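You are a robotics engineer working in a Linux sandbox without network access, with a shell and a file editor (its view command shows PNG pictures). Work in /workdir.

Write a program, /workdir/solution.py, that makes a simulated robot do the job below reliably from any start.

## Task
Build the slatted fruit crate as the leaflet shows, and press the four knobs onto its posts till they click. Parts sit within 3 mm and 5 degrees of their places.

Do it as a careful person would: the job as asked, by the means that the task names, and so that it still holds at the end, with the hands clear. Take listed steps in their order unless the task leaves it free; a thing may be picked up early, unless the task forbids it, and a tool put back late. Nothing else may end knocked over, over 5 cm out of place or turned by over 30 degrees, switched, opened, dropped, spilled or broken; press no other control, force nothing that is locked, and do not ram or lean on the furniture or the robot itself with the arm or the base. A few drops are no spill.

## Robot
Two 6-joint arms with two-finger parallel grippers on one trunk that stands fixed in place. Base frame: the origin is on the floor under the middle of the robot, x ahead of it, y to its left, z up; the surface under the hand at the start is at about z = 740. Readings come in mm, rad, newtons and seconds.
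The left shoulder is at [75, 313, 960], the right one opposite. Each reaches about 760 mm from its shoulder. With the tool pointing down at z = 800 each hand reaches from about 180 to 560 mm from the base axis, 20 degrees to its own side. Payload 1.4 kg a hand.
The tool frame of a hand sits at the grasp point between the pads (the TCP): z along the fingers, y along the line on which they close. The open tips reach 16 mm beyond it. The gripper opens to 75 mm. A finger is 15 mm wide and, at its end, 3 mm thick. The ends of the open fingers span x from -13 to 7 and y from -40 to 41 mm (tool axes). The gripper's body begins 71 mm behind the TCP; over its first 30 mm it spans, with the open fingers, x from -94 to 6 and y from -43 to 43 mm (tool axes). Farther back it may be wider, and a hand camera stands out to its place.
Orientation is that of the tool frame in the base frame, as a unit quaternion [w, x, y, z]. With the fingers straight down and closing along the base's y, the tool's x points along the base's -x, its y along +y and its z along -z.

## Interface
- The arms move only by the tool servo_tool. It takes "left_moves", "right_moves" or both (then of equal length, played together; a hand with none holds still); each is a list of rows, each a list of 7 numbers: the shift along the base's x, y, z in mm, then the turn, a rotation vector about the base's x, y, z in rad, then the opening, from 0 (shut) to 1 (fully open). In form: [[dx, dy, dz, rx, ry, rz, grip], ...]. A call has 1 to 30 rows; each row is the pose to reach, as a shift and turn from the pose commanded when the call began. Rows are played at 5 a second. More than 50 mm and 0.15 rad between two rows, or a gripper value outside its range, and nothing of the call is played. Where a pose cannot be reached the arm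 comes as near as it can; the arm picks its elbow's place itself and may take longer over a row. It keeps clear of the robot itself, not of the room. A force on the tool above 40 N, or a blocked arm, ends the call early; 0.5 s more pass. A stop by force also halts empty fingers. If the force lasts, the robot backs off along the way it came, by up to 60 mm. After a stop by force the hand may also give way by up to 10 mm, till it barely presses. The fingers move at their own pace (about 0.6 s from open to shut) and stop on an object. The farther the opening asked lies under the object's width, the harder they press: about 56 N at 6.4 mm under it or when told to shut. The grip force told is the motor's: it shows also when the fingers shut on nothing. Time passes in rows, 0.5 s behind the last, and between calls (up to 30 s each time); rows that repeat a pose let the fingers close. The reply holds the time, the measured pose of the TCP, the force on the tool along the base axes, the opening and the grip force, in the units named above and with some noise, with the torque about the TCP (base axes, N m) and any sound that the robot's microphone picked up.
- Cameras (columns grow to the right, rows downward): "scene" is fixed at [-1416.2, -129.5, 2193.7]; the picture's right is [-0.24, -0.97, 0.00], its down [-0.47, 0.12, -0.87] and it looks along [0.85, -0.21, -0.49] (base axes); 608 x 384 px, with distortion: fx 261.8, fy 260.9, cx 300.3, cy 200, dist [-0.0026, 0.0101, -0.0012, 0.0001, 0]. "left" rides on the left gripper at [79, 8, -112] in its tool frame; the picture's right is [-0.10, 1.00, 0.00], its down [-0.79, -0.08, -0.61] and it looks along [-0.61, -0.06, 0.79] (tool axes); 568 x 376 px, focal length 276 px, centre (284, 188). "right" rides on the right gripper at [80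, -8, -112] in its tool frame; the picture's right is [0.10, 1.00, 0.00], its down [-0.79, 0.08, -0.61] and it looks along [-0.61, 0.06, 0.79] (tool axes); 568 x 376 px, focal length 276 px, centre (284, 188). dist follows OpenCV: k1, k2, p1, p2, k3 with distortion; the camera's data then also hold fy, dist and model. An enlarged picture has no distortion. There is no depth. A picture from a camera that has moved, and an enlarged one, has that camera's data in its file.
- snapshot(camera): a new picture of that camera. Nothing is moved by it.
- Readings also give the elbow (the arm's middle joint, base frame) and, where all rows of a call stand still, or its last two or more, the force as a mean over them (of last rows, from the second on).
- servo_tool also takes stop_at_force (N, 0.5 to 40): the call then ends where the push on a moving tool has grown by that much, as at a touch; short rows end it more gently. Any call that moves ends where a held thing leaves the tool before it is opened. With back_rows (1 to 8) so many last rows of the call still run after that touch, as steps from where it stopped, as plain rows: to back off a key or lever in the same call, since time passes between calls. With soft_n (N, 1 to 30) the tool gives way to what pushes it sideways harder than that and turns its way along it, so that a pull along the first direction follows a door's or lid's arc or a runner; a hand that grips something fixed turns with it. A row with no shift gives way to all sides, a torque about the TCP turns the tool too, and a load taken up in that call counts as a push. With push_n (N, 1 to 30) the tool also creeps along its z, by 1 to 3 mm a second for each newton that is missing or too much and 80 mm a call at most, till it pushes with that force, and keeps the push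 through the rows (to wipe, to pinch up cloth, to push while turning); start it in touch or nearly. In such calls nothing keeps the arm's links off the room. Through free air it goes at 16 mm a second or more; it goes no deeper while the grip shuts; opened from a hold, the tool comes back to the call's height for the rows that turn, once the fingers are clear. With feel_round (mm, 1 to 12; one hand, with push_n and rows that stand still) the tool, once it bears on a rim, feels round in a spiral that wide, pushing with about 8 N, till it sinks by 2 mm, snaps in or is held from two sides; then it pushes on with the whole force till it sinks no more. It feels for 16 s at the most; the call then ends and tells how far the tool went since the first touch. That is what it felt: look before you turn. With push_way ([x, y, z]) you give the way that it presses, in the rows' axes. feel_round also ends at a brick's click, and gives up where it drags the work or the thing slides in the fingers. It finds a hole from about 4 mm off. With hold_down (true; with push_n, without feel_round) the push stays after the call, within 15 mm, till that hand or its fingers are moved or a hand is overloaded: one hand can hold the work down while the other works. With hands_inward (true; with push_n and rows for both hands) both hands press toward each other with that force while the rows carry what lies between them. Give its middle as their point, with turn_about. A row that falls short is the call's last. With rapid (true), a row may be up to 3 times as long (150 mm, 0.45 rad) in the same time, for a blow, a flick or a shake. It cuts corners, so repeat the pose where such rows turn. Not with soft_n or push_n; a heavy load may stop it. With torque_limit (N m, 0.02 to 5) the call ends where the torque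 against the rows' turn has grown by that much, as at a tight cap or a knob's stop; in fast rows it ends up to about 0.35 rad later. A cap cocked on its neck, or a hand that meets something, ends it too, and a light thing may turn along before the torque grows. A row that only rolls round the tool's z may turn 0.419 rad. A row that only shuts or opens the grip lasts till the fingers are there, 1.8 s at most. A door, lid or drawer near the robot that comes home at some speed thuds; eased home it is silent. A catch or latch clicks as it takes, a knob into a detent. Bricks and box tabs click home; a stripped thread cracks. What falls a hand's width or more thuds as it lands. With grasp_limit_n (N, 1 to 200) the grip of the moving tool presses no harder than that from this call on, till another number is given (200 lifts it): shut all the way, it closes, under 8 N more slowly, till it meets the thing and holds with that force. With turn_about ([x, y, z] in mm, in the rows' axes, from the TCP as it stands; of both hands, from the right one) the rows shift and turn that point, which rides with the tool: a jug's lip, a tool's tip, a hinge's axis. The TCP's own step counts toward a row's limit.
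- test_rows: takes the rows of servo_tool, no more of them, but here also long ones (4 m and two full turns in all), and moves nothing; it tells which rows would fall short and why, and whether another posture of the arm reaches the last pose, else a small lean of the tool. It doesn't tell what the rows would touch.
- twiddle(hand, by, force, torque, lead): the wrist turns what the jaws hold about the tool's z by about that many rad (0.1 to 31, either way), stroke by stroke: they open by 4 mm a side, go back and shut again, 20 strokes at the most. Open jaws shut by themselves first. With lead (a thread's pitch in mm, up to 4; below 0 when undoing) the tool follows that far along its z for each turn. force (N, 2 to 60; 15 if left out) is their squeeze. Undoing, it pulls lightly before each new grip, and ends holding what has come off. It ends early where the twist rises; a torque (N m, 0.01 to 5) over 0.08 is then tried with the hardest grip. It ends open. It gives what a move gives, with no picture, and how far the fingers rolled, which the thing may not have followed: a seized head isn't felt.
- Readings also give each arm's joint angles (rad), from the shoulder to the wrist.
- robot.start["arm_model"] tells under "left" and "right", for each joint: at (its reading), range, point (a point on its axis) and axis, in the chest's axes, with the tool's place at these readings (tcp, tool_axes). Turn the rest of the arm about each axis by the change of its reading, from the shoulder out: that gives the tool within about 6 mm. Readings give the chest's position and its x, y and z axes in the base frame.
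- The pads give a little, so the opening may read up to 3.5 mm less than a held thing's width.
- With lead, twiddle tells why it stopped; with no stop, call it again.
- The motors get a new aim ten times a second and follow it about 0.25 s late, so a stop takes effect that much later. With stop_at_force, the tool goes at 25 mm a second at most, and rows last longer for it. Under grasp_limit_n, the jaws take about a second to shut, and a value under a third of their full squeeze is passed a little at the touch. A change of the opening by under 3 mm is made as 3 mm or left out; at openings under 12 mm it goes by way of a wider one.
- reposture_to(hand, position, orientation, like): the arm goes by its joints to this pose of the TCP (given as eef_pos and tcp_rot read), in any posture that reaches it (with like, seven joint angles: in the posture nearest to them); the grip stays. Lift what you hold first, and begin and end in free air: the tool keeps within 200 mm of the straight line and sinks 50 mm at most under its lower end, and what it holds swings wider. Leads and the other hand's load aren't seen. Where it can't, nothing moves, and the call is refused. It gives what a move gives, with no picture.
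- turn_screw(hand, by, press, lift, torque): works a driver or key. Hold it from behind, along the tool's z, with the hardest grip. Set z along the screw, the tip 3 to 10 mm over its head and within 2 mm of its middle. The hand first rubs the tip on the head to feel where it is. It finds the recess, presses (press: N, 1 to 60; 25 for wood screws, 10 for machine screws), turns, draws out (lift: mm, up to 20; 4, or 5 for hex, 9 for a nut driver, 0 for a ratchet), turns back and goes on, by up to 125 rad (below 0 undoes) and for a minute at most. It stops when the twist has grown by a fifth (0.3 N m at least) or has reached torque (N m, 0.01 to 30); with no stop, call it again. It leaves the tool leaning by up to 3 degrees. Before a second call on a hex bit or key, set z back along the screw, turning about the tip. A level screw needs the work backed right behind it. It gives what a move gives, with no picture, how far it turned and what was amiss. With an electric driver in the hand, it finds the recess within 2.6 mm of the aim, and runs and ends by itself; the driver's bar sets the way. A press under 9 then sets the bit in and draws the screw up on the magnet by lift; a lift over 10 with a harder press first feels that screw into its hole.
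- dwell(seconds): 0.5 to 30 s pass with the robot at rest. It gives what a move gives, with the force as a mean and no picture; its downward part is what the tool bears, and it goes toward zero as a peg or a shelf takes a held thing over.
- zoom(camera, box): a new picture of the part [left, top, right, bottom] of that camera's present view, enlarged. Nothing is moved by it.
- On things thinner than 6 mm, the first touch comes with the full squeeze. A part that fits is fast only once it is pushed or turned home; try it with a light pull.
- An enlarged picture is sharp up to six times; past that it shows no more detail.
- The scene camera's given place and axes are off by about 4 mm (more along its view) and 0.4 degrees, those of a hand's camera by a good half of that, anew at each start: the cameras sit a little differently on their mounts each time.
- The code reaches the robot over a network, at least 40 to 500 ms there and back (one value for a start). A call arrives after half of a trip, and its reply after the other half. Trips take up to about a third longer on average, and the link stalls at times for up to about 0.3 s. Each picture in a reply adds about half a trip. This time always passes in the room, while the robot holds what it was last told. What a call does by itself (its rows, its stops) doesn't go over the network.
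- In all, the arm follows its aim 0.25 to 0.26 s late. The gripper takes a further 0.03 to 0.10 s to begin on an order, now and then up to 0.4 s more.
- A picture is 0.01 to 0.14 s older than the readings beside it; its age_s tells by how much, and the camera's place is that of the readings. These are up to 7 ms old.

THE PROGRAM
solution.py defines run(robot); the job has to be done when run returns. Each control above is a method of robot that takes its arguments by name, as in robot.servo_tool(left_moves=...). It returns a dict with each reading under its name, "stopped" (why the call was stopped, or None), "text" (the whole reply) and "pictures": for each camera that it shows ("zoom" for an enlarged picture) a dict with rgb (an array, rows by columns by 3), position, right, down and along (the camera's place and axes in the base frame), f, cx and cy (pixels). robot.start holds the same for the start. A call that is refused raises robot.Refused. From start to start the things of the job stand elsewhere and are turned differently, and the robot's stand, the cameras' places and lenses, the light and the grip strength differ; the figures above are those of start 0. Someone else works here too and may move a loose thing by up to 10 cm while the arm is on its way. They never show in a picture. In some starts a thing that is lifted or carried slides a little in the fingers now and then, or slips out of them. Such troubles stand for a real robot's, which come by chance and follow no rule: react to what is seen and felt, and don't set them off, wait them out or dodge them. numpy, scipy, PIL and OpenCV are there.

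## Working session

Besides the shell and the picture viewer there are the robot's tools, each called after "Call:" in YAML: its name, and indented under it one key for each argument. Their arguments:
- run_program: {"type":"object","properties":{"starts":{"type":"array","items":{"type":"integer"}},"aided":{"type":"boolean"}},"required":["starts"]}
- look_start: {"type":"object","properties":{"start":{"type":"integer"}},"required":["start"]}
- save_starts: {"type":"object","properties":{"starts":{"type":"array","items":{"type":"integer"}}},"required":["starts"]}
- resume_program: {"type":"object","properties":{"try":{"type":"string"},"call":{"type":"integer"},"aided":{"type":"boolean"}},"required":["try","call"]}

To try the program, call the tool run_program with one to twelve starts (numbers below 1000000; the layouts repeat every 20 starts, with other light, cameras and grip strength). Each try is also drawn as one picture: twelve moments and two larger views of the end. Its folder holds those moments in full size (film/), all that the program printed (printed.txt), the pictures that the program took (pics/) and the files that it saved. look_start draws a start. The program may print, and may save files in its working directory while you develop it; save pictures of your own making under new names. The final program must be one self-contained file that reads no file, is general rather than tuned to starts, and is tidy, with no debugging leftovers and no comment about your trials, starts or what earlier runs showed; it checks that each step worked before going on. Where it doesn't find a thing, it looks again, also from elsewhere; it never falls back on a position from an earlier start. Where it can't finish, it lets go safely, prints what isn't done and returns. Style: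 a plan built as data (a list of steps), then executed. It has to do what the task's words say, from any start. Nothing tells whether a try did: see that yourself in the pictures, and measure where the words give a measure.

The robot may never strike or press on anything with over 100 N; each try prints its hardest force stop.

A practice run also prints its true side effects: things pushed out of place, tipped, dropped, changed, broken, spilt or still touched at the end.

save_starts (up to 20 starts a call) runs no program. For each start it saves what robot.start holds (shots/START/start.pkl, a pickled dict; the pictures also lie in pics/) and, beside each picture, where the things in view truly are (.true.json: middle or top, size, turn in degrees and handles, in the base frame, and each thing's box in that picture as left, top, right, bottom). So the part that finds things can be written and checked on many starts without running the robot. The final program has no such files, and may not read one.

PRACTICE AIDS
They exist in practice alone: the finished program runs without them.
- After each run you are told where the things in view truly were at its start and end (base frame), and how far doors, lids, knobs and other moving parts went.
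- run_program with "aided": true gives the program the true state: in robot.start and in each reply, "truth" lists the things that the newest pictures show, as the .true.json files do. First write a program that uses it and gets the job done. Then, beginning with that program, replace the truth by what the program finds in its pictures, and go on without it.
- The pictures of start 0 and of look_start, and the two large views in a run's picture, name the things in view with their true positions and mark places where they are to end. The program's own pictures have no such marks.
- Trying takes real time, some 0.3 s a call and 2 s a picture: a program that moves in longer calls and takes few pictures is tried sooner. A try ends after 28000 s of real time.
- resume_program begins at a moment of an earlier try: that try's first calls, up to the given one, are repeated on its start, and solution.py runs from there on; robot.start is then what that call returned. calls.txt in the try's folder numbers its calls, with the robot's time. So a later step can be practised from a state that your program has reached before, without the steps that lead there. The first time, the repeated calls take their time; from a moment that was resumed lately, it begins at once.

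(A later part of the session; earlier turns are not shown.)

```bash
cd /workdir && cat src/d_world.py src/e_search.py
```

```text
# ---------------------------------------------------------------- the model of the table

FAR = 30.0  # clearances are told up to this
GRAZE = 2.0  # fingertips may come this much nearer to the table than to parts
CONTOUR, CREASE, RIM = range(3)
Edges = namedtuple("Edges", "owner point normal inside outside trust colour outline weight")
Support = namedtuple("Support", "length share")
UNSEEN = Support(0, 0)


def resting(shift, turn):
    """Uncertainty of a part that lies flat."""
    return np.array([shift, shift, 0.05, 2e-4, 2e-4, turn])


def in_hand(shift, turn):
    """Uncertainty of a part between the pads, which leave it free only in their plane."""
    return np.array([shift, 0.05 * shift, shift, 0.08 * turn, turn, 0.08 * turn])


def perched(part):
    """Uncertainty of a part that may have caught anywhere on its posts."""
    return np.array([2.0, 2.0, 25.0, 0.1, 0.1, 1e-3 if part.kind == "knob" else 0.04])


class World:
    """Kalman filter over the arms' errors and the parts' poses, fed by edges in pictures."""

    def __init__(self, arms, stock):
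        self.arms, self.stock = arms, stock
        sigma = []
        for thing in arms + stock:
            own = ARM_SIGMA if thing in arms else np.ones(6)
            thing.slot = len(sigma) + np.arange(len(own))
            sigma.extend(own)
        self.cov = np.diag(np.square(sigma))
        # The model's axes turn with the right arm's first joint, whose error thus passes to the left arm.
        left, right = (arm.slot[[STAND.start, ZERO.start]] for arm in arms)
        self.cov[left, left], self.cov[right, right] = np.square([(6.0, 0.016), (0.5, 0.001)])

    @property
    def parts(self):
        """The parts whose place is known."""
        return [p for p in self.stock if p.pose is not None and (p.parent not in self.stock or p.parent.pose is not None)]

    def put(self, part, parent, pose, sigma):
        part.parent, part.pose = parent, pose
        self.cov[part.slot], self.cov[:, part.slot] = 0, 0
        self.loosen(part, sigma)

    def put_as_seen(self, part, pose, arm, sigma):
        """Puts a part on the table where a camera has seen it, so that it shares that camera's error."""
        self.put(part, None, pose, sigma)
        twist, eye = self.jacobian(arm, of_camera=True), arm.camera()[:3, 3]
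        ends = []
        for point in apply(pose, [(-50, 0, 0), (50, 0, 0)]):
            motion = twist[:3] + np.cross(twist[3:].T, point).T
            ends.append(motion - np.outer((point - eye) / (point - eye)[2], motion[2]))
        mix = np.eye(len(self.cov))
        mix[part.slot[:2]] += (ends[0] + ends[1])[:2] / 2
        mix[part.slot[5]] += np.cross(UP, pose[:3, 0]) @ (ends[1] - ends[0]) / 100
        self.cov = mix @ self.cov @ mix.T

    def forget(self, part):
        part.last_pose, part.parent, part.pose = self.pose(part), None, None

    def on(self, parent):
        return [part for part in self.parts if part.parent is parent]

    def loosen(self, part, sigma):
        self.cov[part.slot, part.slot] += np.square(sigma)

    def arm_moved(self, arm, travel):
        """A joint that has turned sits anew in its play."""
        kept = np.exp(-np.abs(travel) / 0.05 - norm(travel) / 0.5)
        index = arm.slot[PLAY]
        arm.errors[PLAY] *= kept
        self.cov[index] *= kept[:, None]
        self.cov[:, index] *= kept
        self.cov[index, index] += ARM_SIGMA[PLAY] ** 2 * (1.01 - kept ** 2)

    def parent_pose(self, part):
        if part.parent is None:
            return np.eye(4)
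        return part.parent.tool() if part.parent in self.arms else self.pose(part.parent)

    def pose(self, part):
        return self.parent_pose(part) @ part.pose

    def jacobian(self, thing, of_camera=False):
        """Twists of a part, a tool or a camera per unit of each unknown."""
        result = np.zeros((6, len(self.cov)))
        if thing in self.arms:
            result[:, thing.slot] = thing.jacobian(of_camera)
        elif thing is not None:
            result = self.jacobian(thing.parent)
            result[:, thing.slot] = twists(self.parent_pose(thing)[:3, :3], self.pose(thing)[:3, 3])
        return result

    def shift(self, step):
        for arm in self.arms:
            arm.errors = arm.errors + step[arm.slot]
        for part in self.parts:
            part.pose = displaced(part.pose, step[part.slot])

    def save(self):
        return self.cov.copy(), [arm.errors.copy() for arm in self.arms], [(p, p.pose) for p in self.stock]

    def restore(self, saved):
        cov, errors, poses = saved
        self.cov = cov.copy()
        for arm, values in zip(self.arms, errors):
            arm.errors = values.copy()
        for part, pose in poses:
            part.pose = pose

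    def clearances(self, tools, opening, load=None, ignore=(), planned=()):
        """For each tool pose, how far the hand and its load stay from the known and the planned parts.

        The load and the planned parts are pairs of a part and its pose.
        """
        bodies = [(solid, np.eye(4)) for solid in gripper_solids(opening) + CAMERA + [WRIST]]
        if load:
            bodies += [(solid, load[1]) for solid in load[0].solids]
        corners = np.vstack([apply(pose, solid.corners) for solid, pose in bodies])
        others = [(p, self.pose(p)) for p in self.parts if p not in ignore and p.parent not in self.arms]
        others += planned
        cloud = np.vstack([apply(pose, p.cloud) for p, pose in others] + [np.zeros((0, 3))])
        obstacles = [(solid, inv(pose), apply(pose, solid.centre)) for p, pose in others for solid in p.solids]
        result = []
        for tool in tools:
            tips = apply(tool, corners)
            nearest = min(FAR, tips[:, 2].min() - TABLE_Z + GRAZE)
            around = cloud[((cloud > tips.min(0) - FAR) & (cloud < tips.max(0) + FAR)).all(1)]
            for solid, pose in bodies if len(around) else ():
                nearest = min(nearest, solid.clearance(apply(inv(tool @ pose), around)).min())
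            low = tips[tips[:, 2] < TABLE_Z + POST_TOP + FAR]
            for solid, into, centre in obstacles if len(low) else ():
                if norm(centre - tool[:3, 3]) < solid.radius + 220:
                    nearest = min(nearest, solid.clearance(apply(into, low)).min())
            result.append(nearest)
        return np.array(result)

    # -- what a camera should see

    def cast(self, camera, rays):
        """For rays in the camera's frame: distance, part number, colour and shade of what they meet."""
        distance, owner = np.full(len(rays), 1e4), np.full(len(rays), -1)
        colour, lit = np.zeros(len(rays), int), np.ones(len(rays))
        for number, part in enumerate(self.parts):
            pose = self.pose(part)
            view = inv(pose) @ camera
            local = rays @ view[:3, :3].T
            for solid in part.solids:
                reach, face = solid.hit(view[:3, 3], local)
                nearer = reach < distance
                distance[nearer], owner[nearer], colour[nearer] = reach[nearer], number, solid.colour
                lit[nearer] = solid.normals[face[nearer]] @ pose[2, :3]
        for part in self.on(self.stock[0]):
            at = apply(inv(self.pose(part)) @ camera, rays * distance[:, None])
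            beneath = (np.abs(at[:, :2]) < part.size[:2] / 2 + 3).all(1) & (at[:, 2] < -part.size[2] / 2 - 2)
            lit[beneath & (owner >= 0)] = 0
        return distance, owner, colour, SHADES[colour] - 0.4 * (1 - lit)[:, None] * UP

    def blind(self, arm, picture):
        """Masks of what the grippers hide: of all parts, and of the part in the hand."""
        scale = picture.f / 276
        tool, own = inv(arm.camera_in_tool()), gripper_solids(arm.opening)
        hidden = picture.cover(own, tool, 8 * scale)
        other = self.arms[1 - self.arms.index(arm)]
        hidden |= picture.cover(gripper_solids(other.opening) + [WRIST], inv(arm.camera()) @ other.tool(), 14 * scale)
        return hidden, picture.cover(own[:1], tool, 2 * scale)

    def explained(self, camera, picture, parts=None):
        """Mask of the parts whose place is known, or of some of them."""
        mask = np.zeros(picture.size[::-1], bool)
        for part in self.parts if parts is None else parts:
            mask |= picture.cover(part.solids, inv(camera) @ self.pose(part), 2)
        return mask

    def facing_edges(self, part, eye):
        """A part's edge points as seen from eye: points, steps along the edge, steps inward, colour and kind."""
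        groups = []
        for solid in (s for s in part.solids if s.colour != BLACK):
            facing = (solid.normals @ eye > solid.offsets)[solid.faces]
            for kind, show in (CONTOUR, facing[:, 0] != facing[:, 1]), (CREASE, facing.all(1) & solid.sharp):
                points = solid.points[show]
                groups.append((points, solid.steps[show], 0.02 * (solid.centre - points), solid.colour, kind))
        if len(part.rims) and not isinstance(part.parent, Part):
            show = (eye[2] - part.rims[:, 0, 2]) * np.sign(part.rims[:, 0, 2]) > 0.25 * norm(eye)
            points, steps = part.rims[show, 0], part.rims[show, 1]
            groups.append((points, steps, 0.1 * (points * (1, 1, 0) - part.holes[(points[:, 0] > 0) * 1]), part.colour, RIM))
        points, steps, inward, colours, kinds = zip(*groups)
        counts = [len(group) for group in points]
        return np.vstack(points), np.vstack(steps), np.vstack(inward), np.repeat(colours, counts), np.repeat(kinds, counts)

    def edges(self, arm, picture, blind):
        """The model's edge points that this picture should show, with the shades on their two sides."""
        camera, found = arm.camera(), []
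        for number, part in enumerate(self.parts):
            view = inv(camera) @ self.pose(part)
            points, steps, inward, colour, kind = self.facing_edges(part, inv(view)[:3, 3])
            at = apply(view, points)
            pixels = picture.project(at)
            step, inward = (picture.project(apply(view, points + way)) - pixels for way in (steps, inward))
            normal = unit(step[:, ::-1] * (1, -1))
            normal *= np.where((normal * inward).sum(1) > 0, -1, 1)[:, None]
            stride = np.maximum(1, (3.5 // np.maximum(norm(step), 0.3)).astype(int))
            keep = (at[:, 2] > 30) & picture.contains(pixels, 4) & (np.arange(len(points)) % stride == 0)
            keep[keep] = ~blind[part.parent is arm][tuple(pixels[keep].astype(int).T[::-1])]
            found.append([column[keep] for column in (np.full(len(at), number), points, at, normal, colour, kind,
                                                      norm(step) * stride)])
        owner, point, at, normal, colour, kind, length = (np.concatenate(column) for column in zip(*found))
        pixels, depth, n = picture.project(at), norm(at), len(owner)
        probes = np.vstack([pixels - 1.5 * normal, pixels + 1.5 * normal])
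        distance, met, met_colour, shade = self.cast(camera, picture.rays(probes))
        inside, outside, beyond = shade[:n], shade[n:], met_colour[n:]
        keep = (met[:n] == owner) & (met_colour[:n] == colour) & (np.abs(distance[:n] - depth) < 0.05 * depth)
        keep &= distance[n:] > 0.96 * depth
        alike = (beyond == colour) & (kind == CONTOUR)
        outside[alike] -= 0.45 * UP
        outside[kind == RIM] -= 0.8 * UP
        trust = np.where((beyond == BACKGROUND)[:, None], (1, 1, 0.0), (1, 1, 0.4))
        if arm.load is not None:
            fingers = picture.cover(gripper_solids(arm.opening)[1:], inv(arm.camera_in_tool()), 2)
            by_finger = fingers[tuple(probes[n:].astype(int).T[::-1])]
            outside[by_finger], trust[by_finger], alike[by_finger] = SHADES[BLACK], (1, 1, 0.1), False
            keep &= ~by_finger | (arm.load.kind != "knob")
        keep &= (((outside - inside) ** 2 * trust).sum(1) > 0.02) & (~alike | (distance[n:] > depth + 6))
        outline = np.maximum(beyond, WOOD + (beyond > 0) * 1) != np.maximum(colour, BROWN)
        weight = np.minimum(length / 10, 1.0) * np.where(beyond == colour, 0.7, 1.0)
        return Edges(*(c[keep] for c in (owner, point, normal, inside, outside, trust, colour, outline, weight)))

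    def linearise(self, arm, picture, edges):
        """The edge points' pixels and depths, and how the pixels move per unit of each unknown."""
        camera, own = arm.camera(), self.jacobian(arm, of_camera=True)
        at, motion = np.zeros((len(edges.owner), 3)), np.zeros((len(edges.owner), 3, len(self.cov)))
        for number in np.unique(edges.owner):
            part, rows = self.parts[number], edges.owner == number
            points = apply(self.pose(part), edges.point[rows])
            twist = self.jacobian(part) - own
            at[rows] = apply(inv(camera), points)
            motion[rows] = camera[:3, :3].T @ (twist[:3] - cross_matrices(points) @ twist[3:])
        slopes = at[:, :2, None] / at[:, 2:, None]
        return picture.project(at), at[:, 2], (motion[:, :2] - slopes * motion[:, 2:]) * picture.f / at[:, 2:, None]

    # -- fitting

    def _search(self, motion, score):
        """A random search, from coarse to fine, for the change of the unknowns whose pixel shifts score best."""
        root = np.linalg.cholesky(self.cov)
        variances, mixes = np.linalg.eigh(root.T @ motion.T @ motion @ root / len(motion))
        count = np.clip((variances > 0.5).sum(), 1, 8)
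        spreads, changes = np.sqrt(variances[-count:]), root @ mixes[:, -count:]
        modes, random = (motion @ changes).T, np.random.default_rng(0)
        trials = np.vstack([np.zeros(count), 1.3 * random.normal(size=(3000, count))])
        for blur in (4.0, 4.0, 2.5, 2.5, 1.5):
            elite = trials[np.argsort((trials ** 2).sum(1) - score(trials @ modes, blur))[:30]]
            steps = np.minimum(0.6, 0.45 * blur / spreads) * random.normal(size=(1000, count))
            trials = np.vstack([elite, elite[random.integers(30, size=1000)] + steps])
        return changes @ elite[0]

    def _guesses(self, arm, picture, blind):
        """Starting points for a fit: no change, the best match of all edges, and that of the coloured areas."""
        edges = self.edges(arm, picture, blind)
        guesses = [np.zeros(len(self.cov))]
        if len(edges.owner) < 20:
            return guesses
        pixels, _, motion = self.linearise(arm, picture, edges)
        across = (motion * edges.normal[:, :, None]).sum(1)
        span, seen = 24, (~blind[0]).astype(np.float32)
        likeness = np.maximum(picture.profiles(edges, pixels, span)[1], 0) ** 2 * edges.weight[:, None]
        some = np.arange(len(pixels))[::1 + len(pixels) // 700]
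        outline = np.flatnonzero(edges.outline)[::1 + edges.outline.sum() // 400]

        def edge_score(shifts, blur):
            smooth = cv2.GaussianBlur(likeness[some], (31, 1), 2 * blur - 2)
            return smooth[np.arange(len(some)), np.clip(2 * (shifts + span) + 0.5, 0, 4 * span).astype(int)].sum(1)
< truncated lines 280-339 >
....traces = []  # DEV
        blind, before, results = self.blind(arm, picture), self.save(), []
        for guess in self._guesses(arm, picture, blind):
            self.restore(before)
            results.append((*self._refine(arm, picture, blind, guess), self.save()))
        _, support, after = max(results, key=lambda result: result[0])
        self.scores = np.array([r[0] for r in results]); self.trace = self.traces[min(self.scores.argmax(), len(self.traces) - 1)] if self.traces else None  # DEV
        self.restore(after)
        return support

    def fit_fingertips(self, arm, pictures):
        """Finds how the camera sits on the gripper from where the open fingertips are in its pictures."""
        light = np.minimum(np.max([p.shades[..., 2] + 2 * norm(p.shades[..., :2]) for p in pictures], axis=0), 0.1)
        tips = grid([7.0], [-39.4, 39.4], [11.0])

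        def expected(errors):
            return pictures[0].project(apply(inv(displaced(arm.mount, errors)), tips))

        found = []
        for corner in expected(np.zeros(6)).astype(int) - (22, 20):
            window = light[corner[1]:corner[1] + 48, corner[0]:corner[0] + 44]
            labels = cv2.connectedComponents((window < np.percentile(window[-12:], 20) / 2).astype(np.uint8))[1]
            finger = np.bincount(labels[-1], labels[-1] > 0).argmax()
            found.append(np.argwhere(labels == finger)[:60].mean(0)[::-1] + 0.5 + corner)
        now = expected(arm.errors[MOUNT])
        rows = np.zeros((4, len(self.cov)))
        for index, step in zip(arm.slot[MOUNT], 1e-4 * np.eye(6)):
            rows[:, index] = (expected(arm.errors[MOUNT] + step) - now).ravel() / 1e-4
        miss, spread = (found - now).ravel(), rows @ self.cov @ rows.T + 0.8 ** 2 * np.eye(4)
        self.tipdev = np.array(found).ravel().round(1), miss.round(1), round(miss @ np.linalg.solve(spread, miss), 1)  # DEV
        if miss @ np.linalg.solve(spread, miss) > 25:
            return False
        gain = self.cov @ rows.T @ np.linalg.inv(spread)
        self.shift(gain @ miss)
        self.cov -= gain @ spread @ gain.T
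        return True


# ---------------------------------------------------------------- finding parts and the table

ON_SIDE = frame(rotation=rot((np.pi / 2, 0, 0)))
Probes = namedtuple("Probes", "weight inside outside")


def upright_pairs(places, low, high):
    return np.array([[(x, y, low), (x, y, high)] for x, y, *_ in places]).reshape(-1, 2, 3)


def slat_probes(length, width, height):
    """Groups of point pairs on a level slat: both of an inside pair show it, and one of an outside pair does not."""
    half, sides, low, high = length / 2, np.array([-1, 1]), -height / 2, height / 2
    groups = [Probes(2, upright_pairs(grid(np.linspace(12 - half, half - 12, 12), sides * (width / 2 - 3.5)),
                                      low + 3, high),
                     upright_pairs(grid(np.linspace(12 - half, half - 12, 8), sides * (width / 2 + 4.5)), low, high))]
    return groups + [Probes(0.7, upright_pairs(grid([end * (half - 4)], sides * 5), low + 3, high),
                            upright_pairs(grid([end * (half + 5)], sides * 5), low, high)) for end in sides]


def knob_probes():
    half = KNOB_HEIGHT / 2
    return [Probes(1, upright_pairs(circle(0, 0, 0, KNOB_RADIUS - 4, 8), 3 - half, half - 2),
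                   upright_pairs(circle(0, 0, 0, KNOB_RADIUS + 4.5, 12), -half, half))]


def crate_probes(stack_top):
    floor = np.vstack([grid([-75, -25, 25, 75], np.linspace(-85, 85, 5)), grid([-124, 124], [-POST_Y, POST_Y])])
    around = np.vstack([grid(np.linspace(-120, 120, 7), [-99, 99]), grid([-137, 137], np.linspace(-80, 80, 5))])
    notches = grid([-104, 104], [-45, 0, 45]) if stack_top <= RUNNER_HEIGHT + 6 else []
    posts = np.vstack([upright_pairs(POSTS, z, z + 10) for z in (45, 70, 95, 120)])
    return [Probes(2, upright_pairs(floor, 15, 20), upright_pairs(around, 0, stack_top)),
            Probes(1, posts, upright_pairs(notches, 0, 21))]


class Finder:
    """Looks for a part in those areas of a picture that the model does not explain."""

    def __init__(self, world, arm, picture, part):
        self.world, self.picture, self.camera, self.part = world, picture, arm.camera(), part
        self.random = np.random.default_rng(0)
        visible = ~world.blind(arm, picture)[0]
        visible[[0, -1]] = visible[:, [0, -1]] = False
        known = world.explained(self.camera, picture)
        free = np.where(known, 0.75, (1 - picture.maps.max(0)) * (picture.shades[..., 2] < 0.45))
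        colour = picture.maps.max(0) if part.kind == "crate" else picture.maps[part.colour]
        self.ground = np.zeros(Table.SHAPE, np.float32)
        if part.last_pose is not None and part.kind != "crate":
            self.ground = self.relief()
            alike = [p for p in world.parts if max(p.colour, BROWN) == max(part.colour, BROWN)]
            known &= world.explained(self.camera, picture, alike) | (cv2.dilate(colour, np.ones((11, 11))) < 0.6)
        self.inside = np.where(visible & ~known, colour, np.nan)
        self.outside = np.where(visible, free, np.nan)
        self.light = np.where(visible & ~known, picture.shades[..., 2], np.nan)

    def relief(self):
        """A map of the known parts' heights, on which a fallen part may have come to rest."""
        world, ground = self.world, np.zeros(Table.SHAPE, np.float32)
        tops = [(RUNNER_HEIGHT + 6 if p.kind == "crate" else world.pose(p)[2, 3] + p.size[2] / 2 - TABLE_Z, p)
                for p in world.parts if p.parent not in world.arms]
        for top, part in sorted(tops, key=lambda pair: pair[0]):
            Table.paint(ground, [outline(part, world.pose(part), -2)], top)
        return ground

    def settled(self, places, size):
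        """The poses in which a part of this size rests at these places (x, y, yaw)."""
        level = flat(*places[:, :2].T, TABLE_Z, places[:, 2])
        if not self.ground.any():
            return raised(level, size[2] / 2 * (self.part.kind != "crate"))
        arms = np.linspace(0.01, 0.5, 12) * (size[0] - size[1] + 1)
        pairs, rows, pitch = grid(arms, arms), np.arange(len(places)), np.zeros(len(places))
        for _ in range(2):
            reach = np.cos(pitch)[:, None, None] * arms[:, None] * level[:, None, :3, 0]
            back, front = (self.ground[Table.cells(level[:, None, :3, 3] + way * reach)] for way in (-1, 1))
            back, front = np.repeat(back, 12, axis=1), np.tile(front, 12)
            middle = (back * pairs[:, 1] + front * pairs[:, 0]) / pairs.sum(1)
            best = middle.argmax(1)
            pitch = np.arcsin(np.clip((front - back)[rows, best] / pairs[best].sum(1), -0.8, 0.8)) * (size[0] > size[1])
        level[:, 2, 3] += middle[rows, best] + size[2] / 2 / np.cos(pitch)
        return level @ ON_SIDE @ flat(0, 0, 0, pitch) @ inv(ON_SIDE)

    def sample(self, image, poses, points):
        pixels = self.picture.project(apply(inv(self.camera) @ poses, points.reshape(-1, 3)))
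        pixels = np.clip(pixels, 0, self.picture.size - 1).astype(int)
        return image[pixels[..., 1], pixels[..., 0]].reshape(len(poses), *points.shape[:-1])

    def rate(self, poses, groups):
        """Per pose and group of probes: how well those in view agree, and which share of them is in view."""
        agreement, in_view = [], []
        for group in groups:
            for values in (self.sample(self.inside, poses, group.inside).min(2),
                           self.sample(self.outside, poses, group.outside).max(2)):
                seen = np.isfinite(values)
                agreement.append(np.where(seen, values, 0).sum(1) / np.maximum(seen.sum(1), 1))
                in_view.append(seen.sum(1) / max(seen.shape[1], 1))
        return np.array(agreement).T, np.array(in_view).T

    def holes_show(self, poses):
        """How clearly a slat's upper face shows its holes (0 to 1); nan where they are out of view."""
        holes = self.part.holes + (0, 0, SLAT_HEIGHT / 2)
        beside = holes - np.sign(self.part.holes) * 16
        return np.clip((self.sample(self.light, poses, beside) - self.sample(self.light, poses, holes)) / 0.3, 0, 1)

    def seeds(self):
        """Places (x, y) over the table that the unexplained pixels of the part's colour may show."""
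        rays = self.picture.rays(np.argwhere(self.inside > 0.6)[:, ::-1] + 0.5) @ self.camera[:3, :3].T
        rays = rays[rays[:, 2] < -0.3]
        heights = TABLE_Z + 12 + self.ground.max() * np.maximum(0, self.random.uniform(-2, 1, (len(rays), 1)))
        seeds = (self.camera[:3, 3] + rays * (heights - self.camera[2, 3]) / rays[:, 2:])[:, :2]
        return seeds[(seeds[:, 0] < 820) & (np.abs(seeds[:, 1]) < 850)]

    def find(self, on_side=False):
        """Poses at which the picture shows such a part, the best first."""
        part, seeds = self.part, self.seeds()
        if len(seeds) < 25:
            return []
        size = part.size[[0, 2, 1]] if on_side else part.size
        if part.kind == "crate":
            tops = [p.pose[2, 3] + p.size[2] / 2 for p in self.world.stock if p.parent is part and p.kind != "knob"]
            groups = crate_probes(max(tops + [RUNNER_HEIGHT + 6]))
        else:
            groups = knob_probes() if part.kind == "knob" else slat_probes(*size)
        weights = np.repeat([group.weight for group in groups], 2)

        def score(places):
            poses = self.settled(places, size)
            agreement, in_view = self.rate(poses, groups)
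            total = ((agreement - 0.5) * in_view) @ weights
            if part.kind in SLAT_LENGTH and not on_side:
                total += 0.4 * np.nansum(self.holes_show(poses) - 0.5, axis=1)
            return total

        seeds = np.unique(seeds // 3, axis=0) * 3 + 1.5
        count = min(6000, 10 * len(seeds))
        places = np.c_[seeds[self.random.integers(len(seeds), size=count)], self.random.uniform(0, np.pi, count)]
        places = self.jittered(places, (0.22 * size[0], 0.15 * size[1], 0))
        places = places[np.argsort(-score(places))[:150]]
        for scale in np.geomspace(1, 0.12, 12):
            trials = self.jittered(np.repeat(places, 8, axis=0), scale * np.array([size[0] / 9, 7, 0.12]))
            trials[::8] = places
            places = trials[8 * np.arange(len(places)) + score(trials).reshape(-1, 8).argmax(1)]
        places = places[np.argsort(-score(places))]
        if part.last_pose is not None:
            places[:, 2] = yaw_of(part.last_pose) + wrap(places[:, 2] - yaw_of(part.last_pose), np.pi)

        poses, found = self.settled(places, size), []
        for pose in poses[self.convincing(poses, groups, on_side)]:
            if all((np.abs(apply(inv(other), pose[:3, 3])[:2]) > 0.8 * size[:2]).any() for other in found):
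                found.append(pose)
        return [pose @ ON_SIDE if on_side else pose for pose in found]

    def convincing(self, poses, groups, on_side):
        """For each pose, whether enough of the part is in view there to be sure of it."""
        part = self.part
        agreement, in_view = self.rate(poses, groups)
        good = ((agreement > 0.7) | (in_view < 0.3)).all(1) & (agreement[:, 0] > 0.8)
        good &= in_view[:, :2].min(1) > (0.8 if part.kind == "knob" else 0.5)
        if part.kind in SLAT_LENGTH:
            rivals = any(p.pose is None and p.colour == part.colour and p.kind != part.kind for p in self.world.stock)
            ends, holes = (in_view[:, 2:].reshape(-1, 2, 2) > 0.3).all(2).sum(1), self.holes_show(poses)
            good &= (ends > rivals) & np.isfinite(holes).any(1)
            good &= ~(holes > 0.5).any(1) if on_side else ~(holes < 0.5).any(1)
        return good

    def jittered(self, places, spread):
        """Places (x, y, yaw) moved at random along, across and about themselves."""
        along, across, turn = (self.random.normal(size=places.shape) * spread).T
        cos, sin = np.cos(places[:, 2]), np.sin(places[:, 2])
        return places + np.c_[along * cos - across * sin, along * sin + across * cos, turn]


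def outline(part, pose, margin=0.0):
    x, y = part.size[:2] / 2 + margin
    return apply(flat(*pose[:3, 3], yaw_of(pose)), rectangle(-x, x, -y, y, 0))


class Table:
    """A map of the table top, made from pictures with their cameras' poses and blind areas."""

    CELL, CORNER, SHAPE = 4.0, np.array([80.0, -900.0]), (200, 450)

    def __init__(self, world, views):
        places = (grid(*map(np.arange, self.SHAPE)) + 0.5) * self.CELL + self.CORNER
        points = np.c_[places, np.full(len(places), TABLE_Z)]
        votes = np.zeros(len(points))
        for picture, camera, blind in views:
            at = apply(inv(camera), points)
            pixels = picture.project(at)
            index = tuple(np.clip(pixels, 0, picture.size - 1).astype(int).T[::-1])
            shown = picture.contains(pixels) & (at[:, 2] > 50) & ~(blind | world.explained(camera, picture))[index]
            shade = cv2.blur(picture.shades, (3, 3))[index]
            grey = (norm(shade[:, :2]) < 0.13) & (shade[:, 2] > -0.85) & (shade[:, 2] < 0.4)
            votes += shown * (2 * grey - 1) / norm(at) ** 4
        top = (votes > 0).reshape(self.SHAPE).astype(np.uint8)
        self.paint(top, [outline(part, world.pose(part), 8) for part in world.on(None)], 1)
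        top = cv2.morphologyEx(top, cv2.MORPH_CLOSE, np.ones((7, 7)))
        rows, columns = self.cells(np.array([world.pose(part)[:3, 3] for part in world.parts]))
        along = self.extent(top[:, columns.min():columns.max() + 1].mean(1), rows)
        across = self.extent(top[along.start:rows.max() + 1].mean(0), columns)
        self.top = np.zeros_like(top)
        self.top[along, across] = cv2.morphologyEx(top, cv2.MORPH_OPEN, np.ones((7, 7)))[along, across]

    @staticmethod
    def extent(profile, inside):
        """The stretch around the given cells over which most of the ground is table."""
        edges = np.r_[-1, np.flatnonzero(profile < 0.45), len(profile)]
        return slice(edges[edges < inside.min()].max() + 1, edges[edges > inside.max()].min())

    @classmethod
    def cells(cls, points):
        index = np.clip((points[..., :2] - cls.CORNER) / cls.CELL, 0, np.array(cls.SHAPE) - 1).astype(int)
        return index[..., 0], index[..., 1]

    @classmethod
    def paint(cls, image, outlines, value):
        for corners in outlines:
            cells = ((corners[:, :2] - cls.CORNER) / cls.CELL - 0.5)[:, ::-1]
            cv2.fillConvexPoly(image, (cells * 16).astype(np.int32), value, shift=4)

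    def room(self, points, taken=()):
        """The points' distances from the table's edge and from the outlines that are taken."""
        free = self.top.copy()
        self.paint(free, taken, 0)
        free[[0, -1]] = free[:, [0, -1]] = 0
        return (cv2.distanceTransform(free, cv2.DIST_L2, 5) * self.CELL - self.CELL / 2)[self.cells(points)]
```

```bash
cd /workdir && cat src/f_rig.py
```

```text
# ---------------------------------------------------------------- moving and looking

FULL_OPENING = 75.0


class Failure(Exception):
    """A step did not work."""


class Slip(Failure):
    """The load has left the fingers."""


class Rig:
    """The robot and its model of the table. All poses are true ones, not readings."""

    def __init__(self, robot, stock):
        self.robot = robot
        self.arms = [Arm(hand, robot.start) for hand in HANDS]
        self.world = World(self.arms, stock)
        self.out = set(self.arms)  # the arms that are not parked
        self.support, self.clicked = {}, False

    def servo(self, arm, steps):
        """Plays rows of shifts and turns, takes in the readings and notices a load that has left the fingers."""
        rows = [[*map(float, step), arm.grip] for step in steps]
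        try:
            reply = self.robot.servo_tool(**{arm.hand + "_moves": rows})
        except self.robot.Refused as refusal:
            raise Failure(f"a move was refused ({refusal})") from refusal
        before = arm.angles
        for each in self.arms:
            each.read(reply)
        self.world.arm_moved(arm, arm.angles - before)
        self.clicked |= any(sound in reply["text"] for sound in ("snap", "click"))
        if reply["stopped"] or "heard" in reply["text"]: note("stopped:", reply["stopped"], [l for l in reply["text"].splitlines() if "heard" in l])  # DEV
        for each in self.arms:
            if each.load and each.opening < 12:
                part, each.load = each.load, None
                self.world.forget(part)
                note("lost at", part.last_pose[:3, 3].round(0), level=0)  # DEV
                raise Slip(f"the {part} slipped out of the fingers")
        return reply

    def follow(self, arm, poses):
        """Takes the tool through poses, one row each."""
        readings = [arm.read_pose] + [arm.as_read(pose) for pose in poses]
        for first in range(0, len(poses), 24):
            steps = [difference(pose, readings[first]) for pose in readings[first + 1:first + 25]]
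            reply = self.servo(arm, steps)
            if reply["stopped"]:
                break
        return reply

    def straight(self, arm, goal, step):
        return self.follow(arm, line(arm.tool(), goal, step))

    def set_opening(self, arm, opening):
        arm.grip = opening / FULL_OPENING
        return self.servo(arm, np.zeros((3, 6)))

    @staticmethod
    def swing(arm, start, goal):
        """Poses from start to goal along which the joints turn evenly."""
        first, last = arm.solve(start)[0], arm.solve(goal)[0]
        for count in itertools.count(1):
            poses = [start] + [arm.chain(first + (last - first) * k / count)[0] for k in range(1, count)] + [goal]
            steps = np.array([difference(b, a) for a, b in zip(poses, poses[1:])])
            if norm(steps[:, :3]).max() < 35 and norm(steps[:, 3:]).max() < 0.12:
                return poses[1:]

    @staticmethod
    def drawn_in(arm, pose, height, radius):
        """A reachable pose like this one, at least so high and at most so far from the shoulder."""
        outward = (pose[:3, 3] - arm.shoulder) * (1, 1, 0)
        least = max(0, norm(outward) - radius)
        backs = np.r_[np.arange(least, least + 250, 10), np.arange(least, least - 150, -10)]
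        poses = flat(*(-backs[:, None] * unit(outward)).T[:2], max(0, height - pose[2, 3]), 0) @ pose
        return poses[np.minimum(arm.solve(poses)[1], REACH_MARGIN).argmax()]

    def travel(self, arm, goal):
        """Goes to goal by the lowest way that keeps clear of everything, with the other arm parked."""
        for other in self.out - {arm}:
            self.park(other)
        self.out.add(arm)
        self.route(arm, goal)

    def park(self, arm):
        self.route(arm, frame((230, arm.side * 400, 980), tool_down(arm.side * 0.6, 0.1)))
        self.out.discard(arm)

    @staticmethod
    def upward(arm, pose, height):
        """Poses straight up from pose, as near to that height as the arm reaches."""
        way = line(pose, raised(pose, max(0, height - pose[2, 3])), 14)
        return way[:1] + list(itertools.takewhile(lambda step: arm.solve(step)[1] > 0.03, way[1:]))

    def routes(self, arm, start, goal):
        """Ways from start to goal, each a list of legs, the quickest first."""
        if norm((goal - start)[:3, 3]) < 150 or not arm.load:
            yield [self.swing(arm, start, goal)]
        for steep, height, radius in itertools.product((False, True), (820, 870, 935, 970), (420, 330, 520)):
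            out, back = (self.upward(arm, pose, height) if steep else [] for pose in (start, goal))
            up, over = (self.drawn_in(arm, pose, height, radius) for pose in (start, goal))
            yield [out + line([start, *out][-1], up, 25), self.swing(arm, up, over),
                   line(over, [goal, *back][-1], 25) + [goal, *back][-2::-1]]

    def route(self, arm, goal):
        start, load = arm.tool(), arm.load and (arm.load, arm.load.pose)
        opening = max(arm.opening, round(arm.grip * FULL_OPENING))
        needed = min(20.0, self.world.clearances([start, goal], opening, load).min()) - 1.5
        best = -np.inf, None
        for legs in self.routes(arm, start, goal):
            poses = [start] + sum(legs, [])
            dense = [p for a, b in zip(poses, poses[1:]) for p in line(a, b, 14, 0.07)]
            best = max(best, (self.world.clearances(dense, opening, load).min(), legs), key=lambda pair: pair[0])
            if best[0] >= needed:
                break
        if best[0] < min(needed, 5.0):
            note("route", start[:3, 3], goal[:3, 3], self.world.clearances([start, goal], opening, load), best[0], level=0)  # DEV
            raise Failure("there is no free way for the arm")
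        for leg in best[1]:
            if len(leg) > 1 or leg is best[1][-1] or norm(difference(leg[0], arm.tool())[:3]) > 5:
                if self.follow(arm, leg)["stopped"]:
                    raise Failure("the arm was stopped on its way")

    def snapshot(self, arm):
        picture = Picture(self.robot.snapshot(camera=arm.hand)["pictures"][arm.hand])
        arm.read_pose = picture.read_pose @ inv(arm.mount)
        return picture

    def look(self, arm):
        """Brings the model up to date with a new picture: parts that are gone are forgotten, missing ones sought."""
        world, picture = self.world, self.snapshot(arm)
        if arm.load:
            world.loosen(arm.load, in_hand(1.0, 0.015))
        before = world.save()
        camera = arm.camera()  # DEV
        support = world.fit(arm, picture)
        if self.amiss(support):
            note("amiss", {p: np.round(support[p], 2) for p in self.amiss(support)})  # DEV
            world.restore(before)
            world.arm_moved(arm, np.ones(6))
            for part in self.amiss(support):
                world.loosen(part, {None: resting(6.0, 0.04), arm: in_hand(12.0, 0.2)}.get(part.parent, perched(part)))
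            support = self.fit_or_forget(arm, picture)
        support.update(self.seek(arm, picture))
        self.support = support
        note("look", arm.hand[0], difference(arm.camera(), camera)[:3].round(1), " ".join("%s%.0f" % (p.kind[0], 100 * s.share) for p, s in support.items() if s.length > 60), level=2)  # DEV
        return picture

    @staticmethod
    def amiss(support):
        """The loose parts that the picture does not show where they should be; the crate counts with all it holds."""
        result = []
        for part in (p for p in support if p.seat is None):
            whole = [support[p] for p in support if p is part or (p.parent is part and p.seat)]
            length = sum(s.length for s in whole)
            if length > min(1.5 * part.size[0], 250) and sum(s.length * s.share for s in whole) < 0.5 * length:
                result.append(part)
        return result

    def fit_or_forget(self, arm, picture, new=()):
        before = self.world.save()
        support = self.world.fit(arm, picture)
        gone = [p for p in self.amiss(support) if p.parent not in self.arms]
        gone += [p for p in new if p not in gone and support.get(p, UNSEEN).share < (0.75 if p.kind == "knob" else 0.6)]
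        if gone:
            note("gone", {p: np.round(support.get(p, 0), 2) for p in gone})  # DEV
            self.world.restore(before)
            for part in gone:
                self.world.forget(part)
            support = self.world.fit(arm, picture)
        return support

    def seek(self, arm, picture):
        """Adds the missing parts that the picture shows."""
        world, support = self.world, {}
        for _, alike in itertools.groupby(world.stock, key=repr):
            missing = [part for part in alike if part.pose is None]
            if not missing:
                continue
            missing.sort(key=lambda part: part.last_pose is None)
            finder = Finder(world, arm, picture, missing[0])
            poses = finder.find()
            if not poses and missing[0].kind in SLAT_LENGTH and missing[0].last_pose is not None:
                poses = finder.find(on_side=True)
            for part, pose in zip(missing, poses):
                sigma = resting(4.0, 1e-3 if part.kind == "knob" else 0.04)
                if pose[2, 3] > TABLE_Z + 13:
                    sigma[2:5] = 5.0, 0.08, 0.08
                world.put_as_seen(part, pose, arm, sigma)
                note("found", part, pose[:3, 3].round(0), np.degrees(yaw_of(pose)).round(0), "on side" * int(pose[2, 2] < 0.5), level=2)  # DEV
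            if poses:
                support = self.fit_or_forget(arm, picture, missing[:len(poses)])
        return support
```

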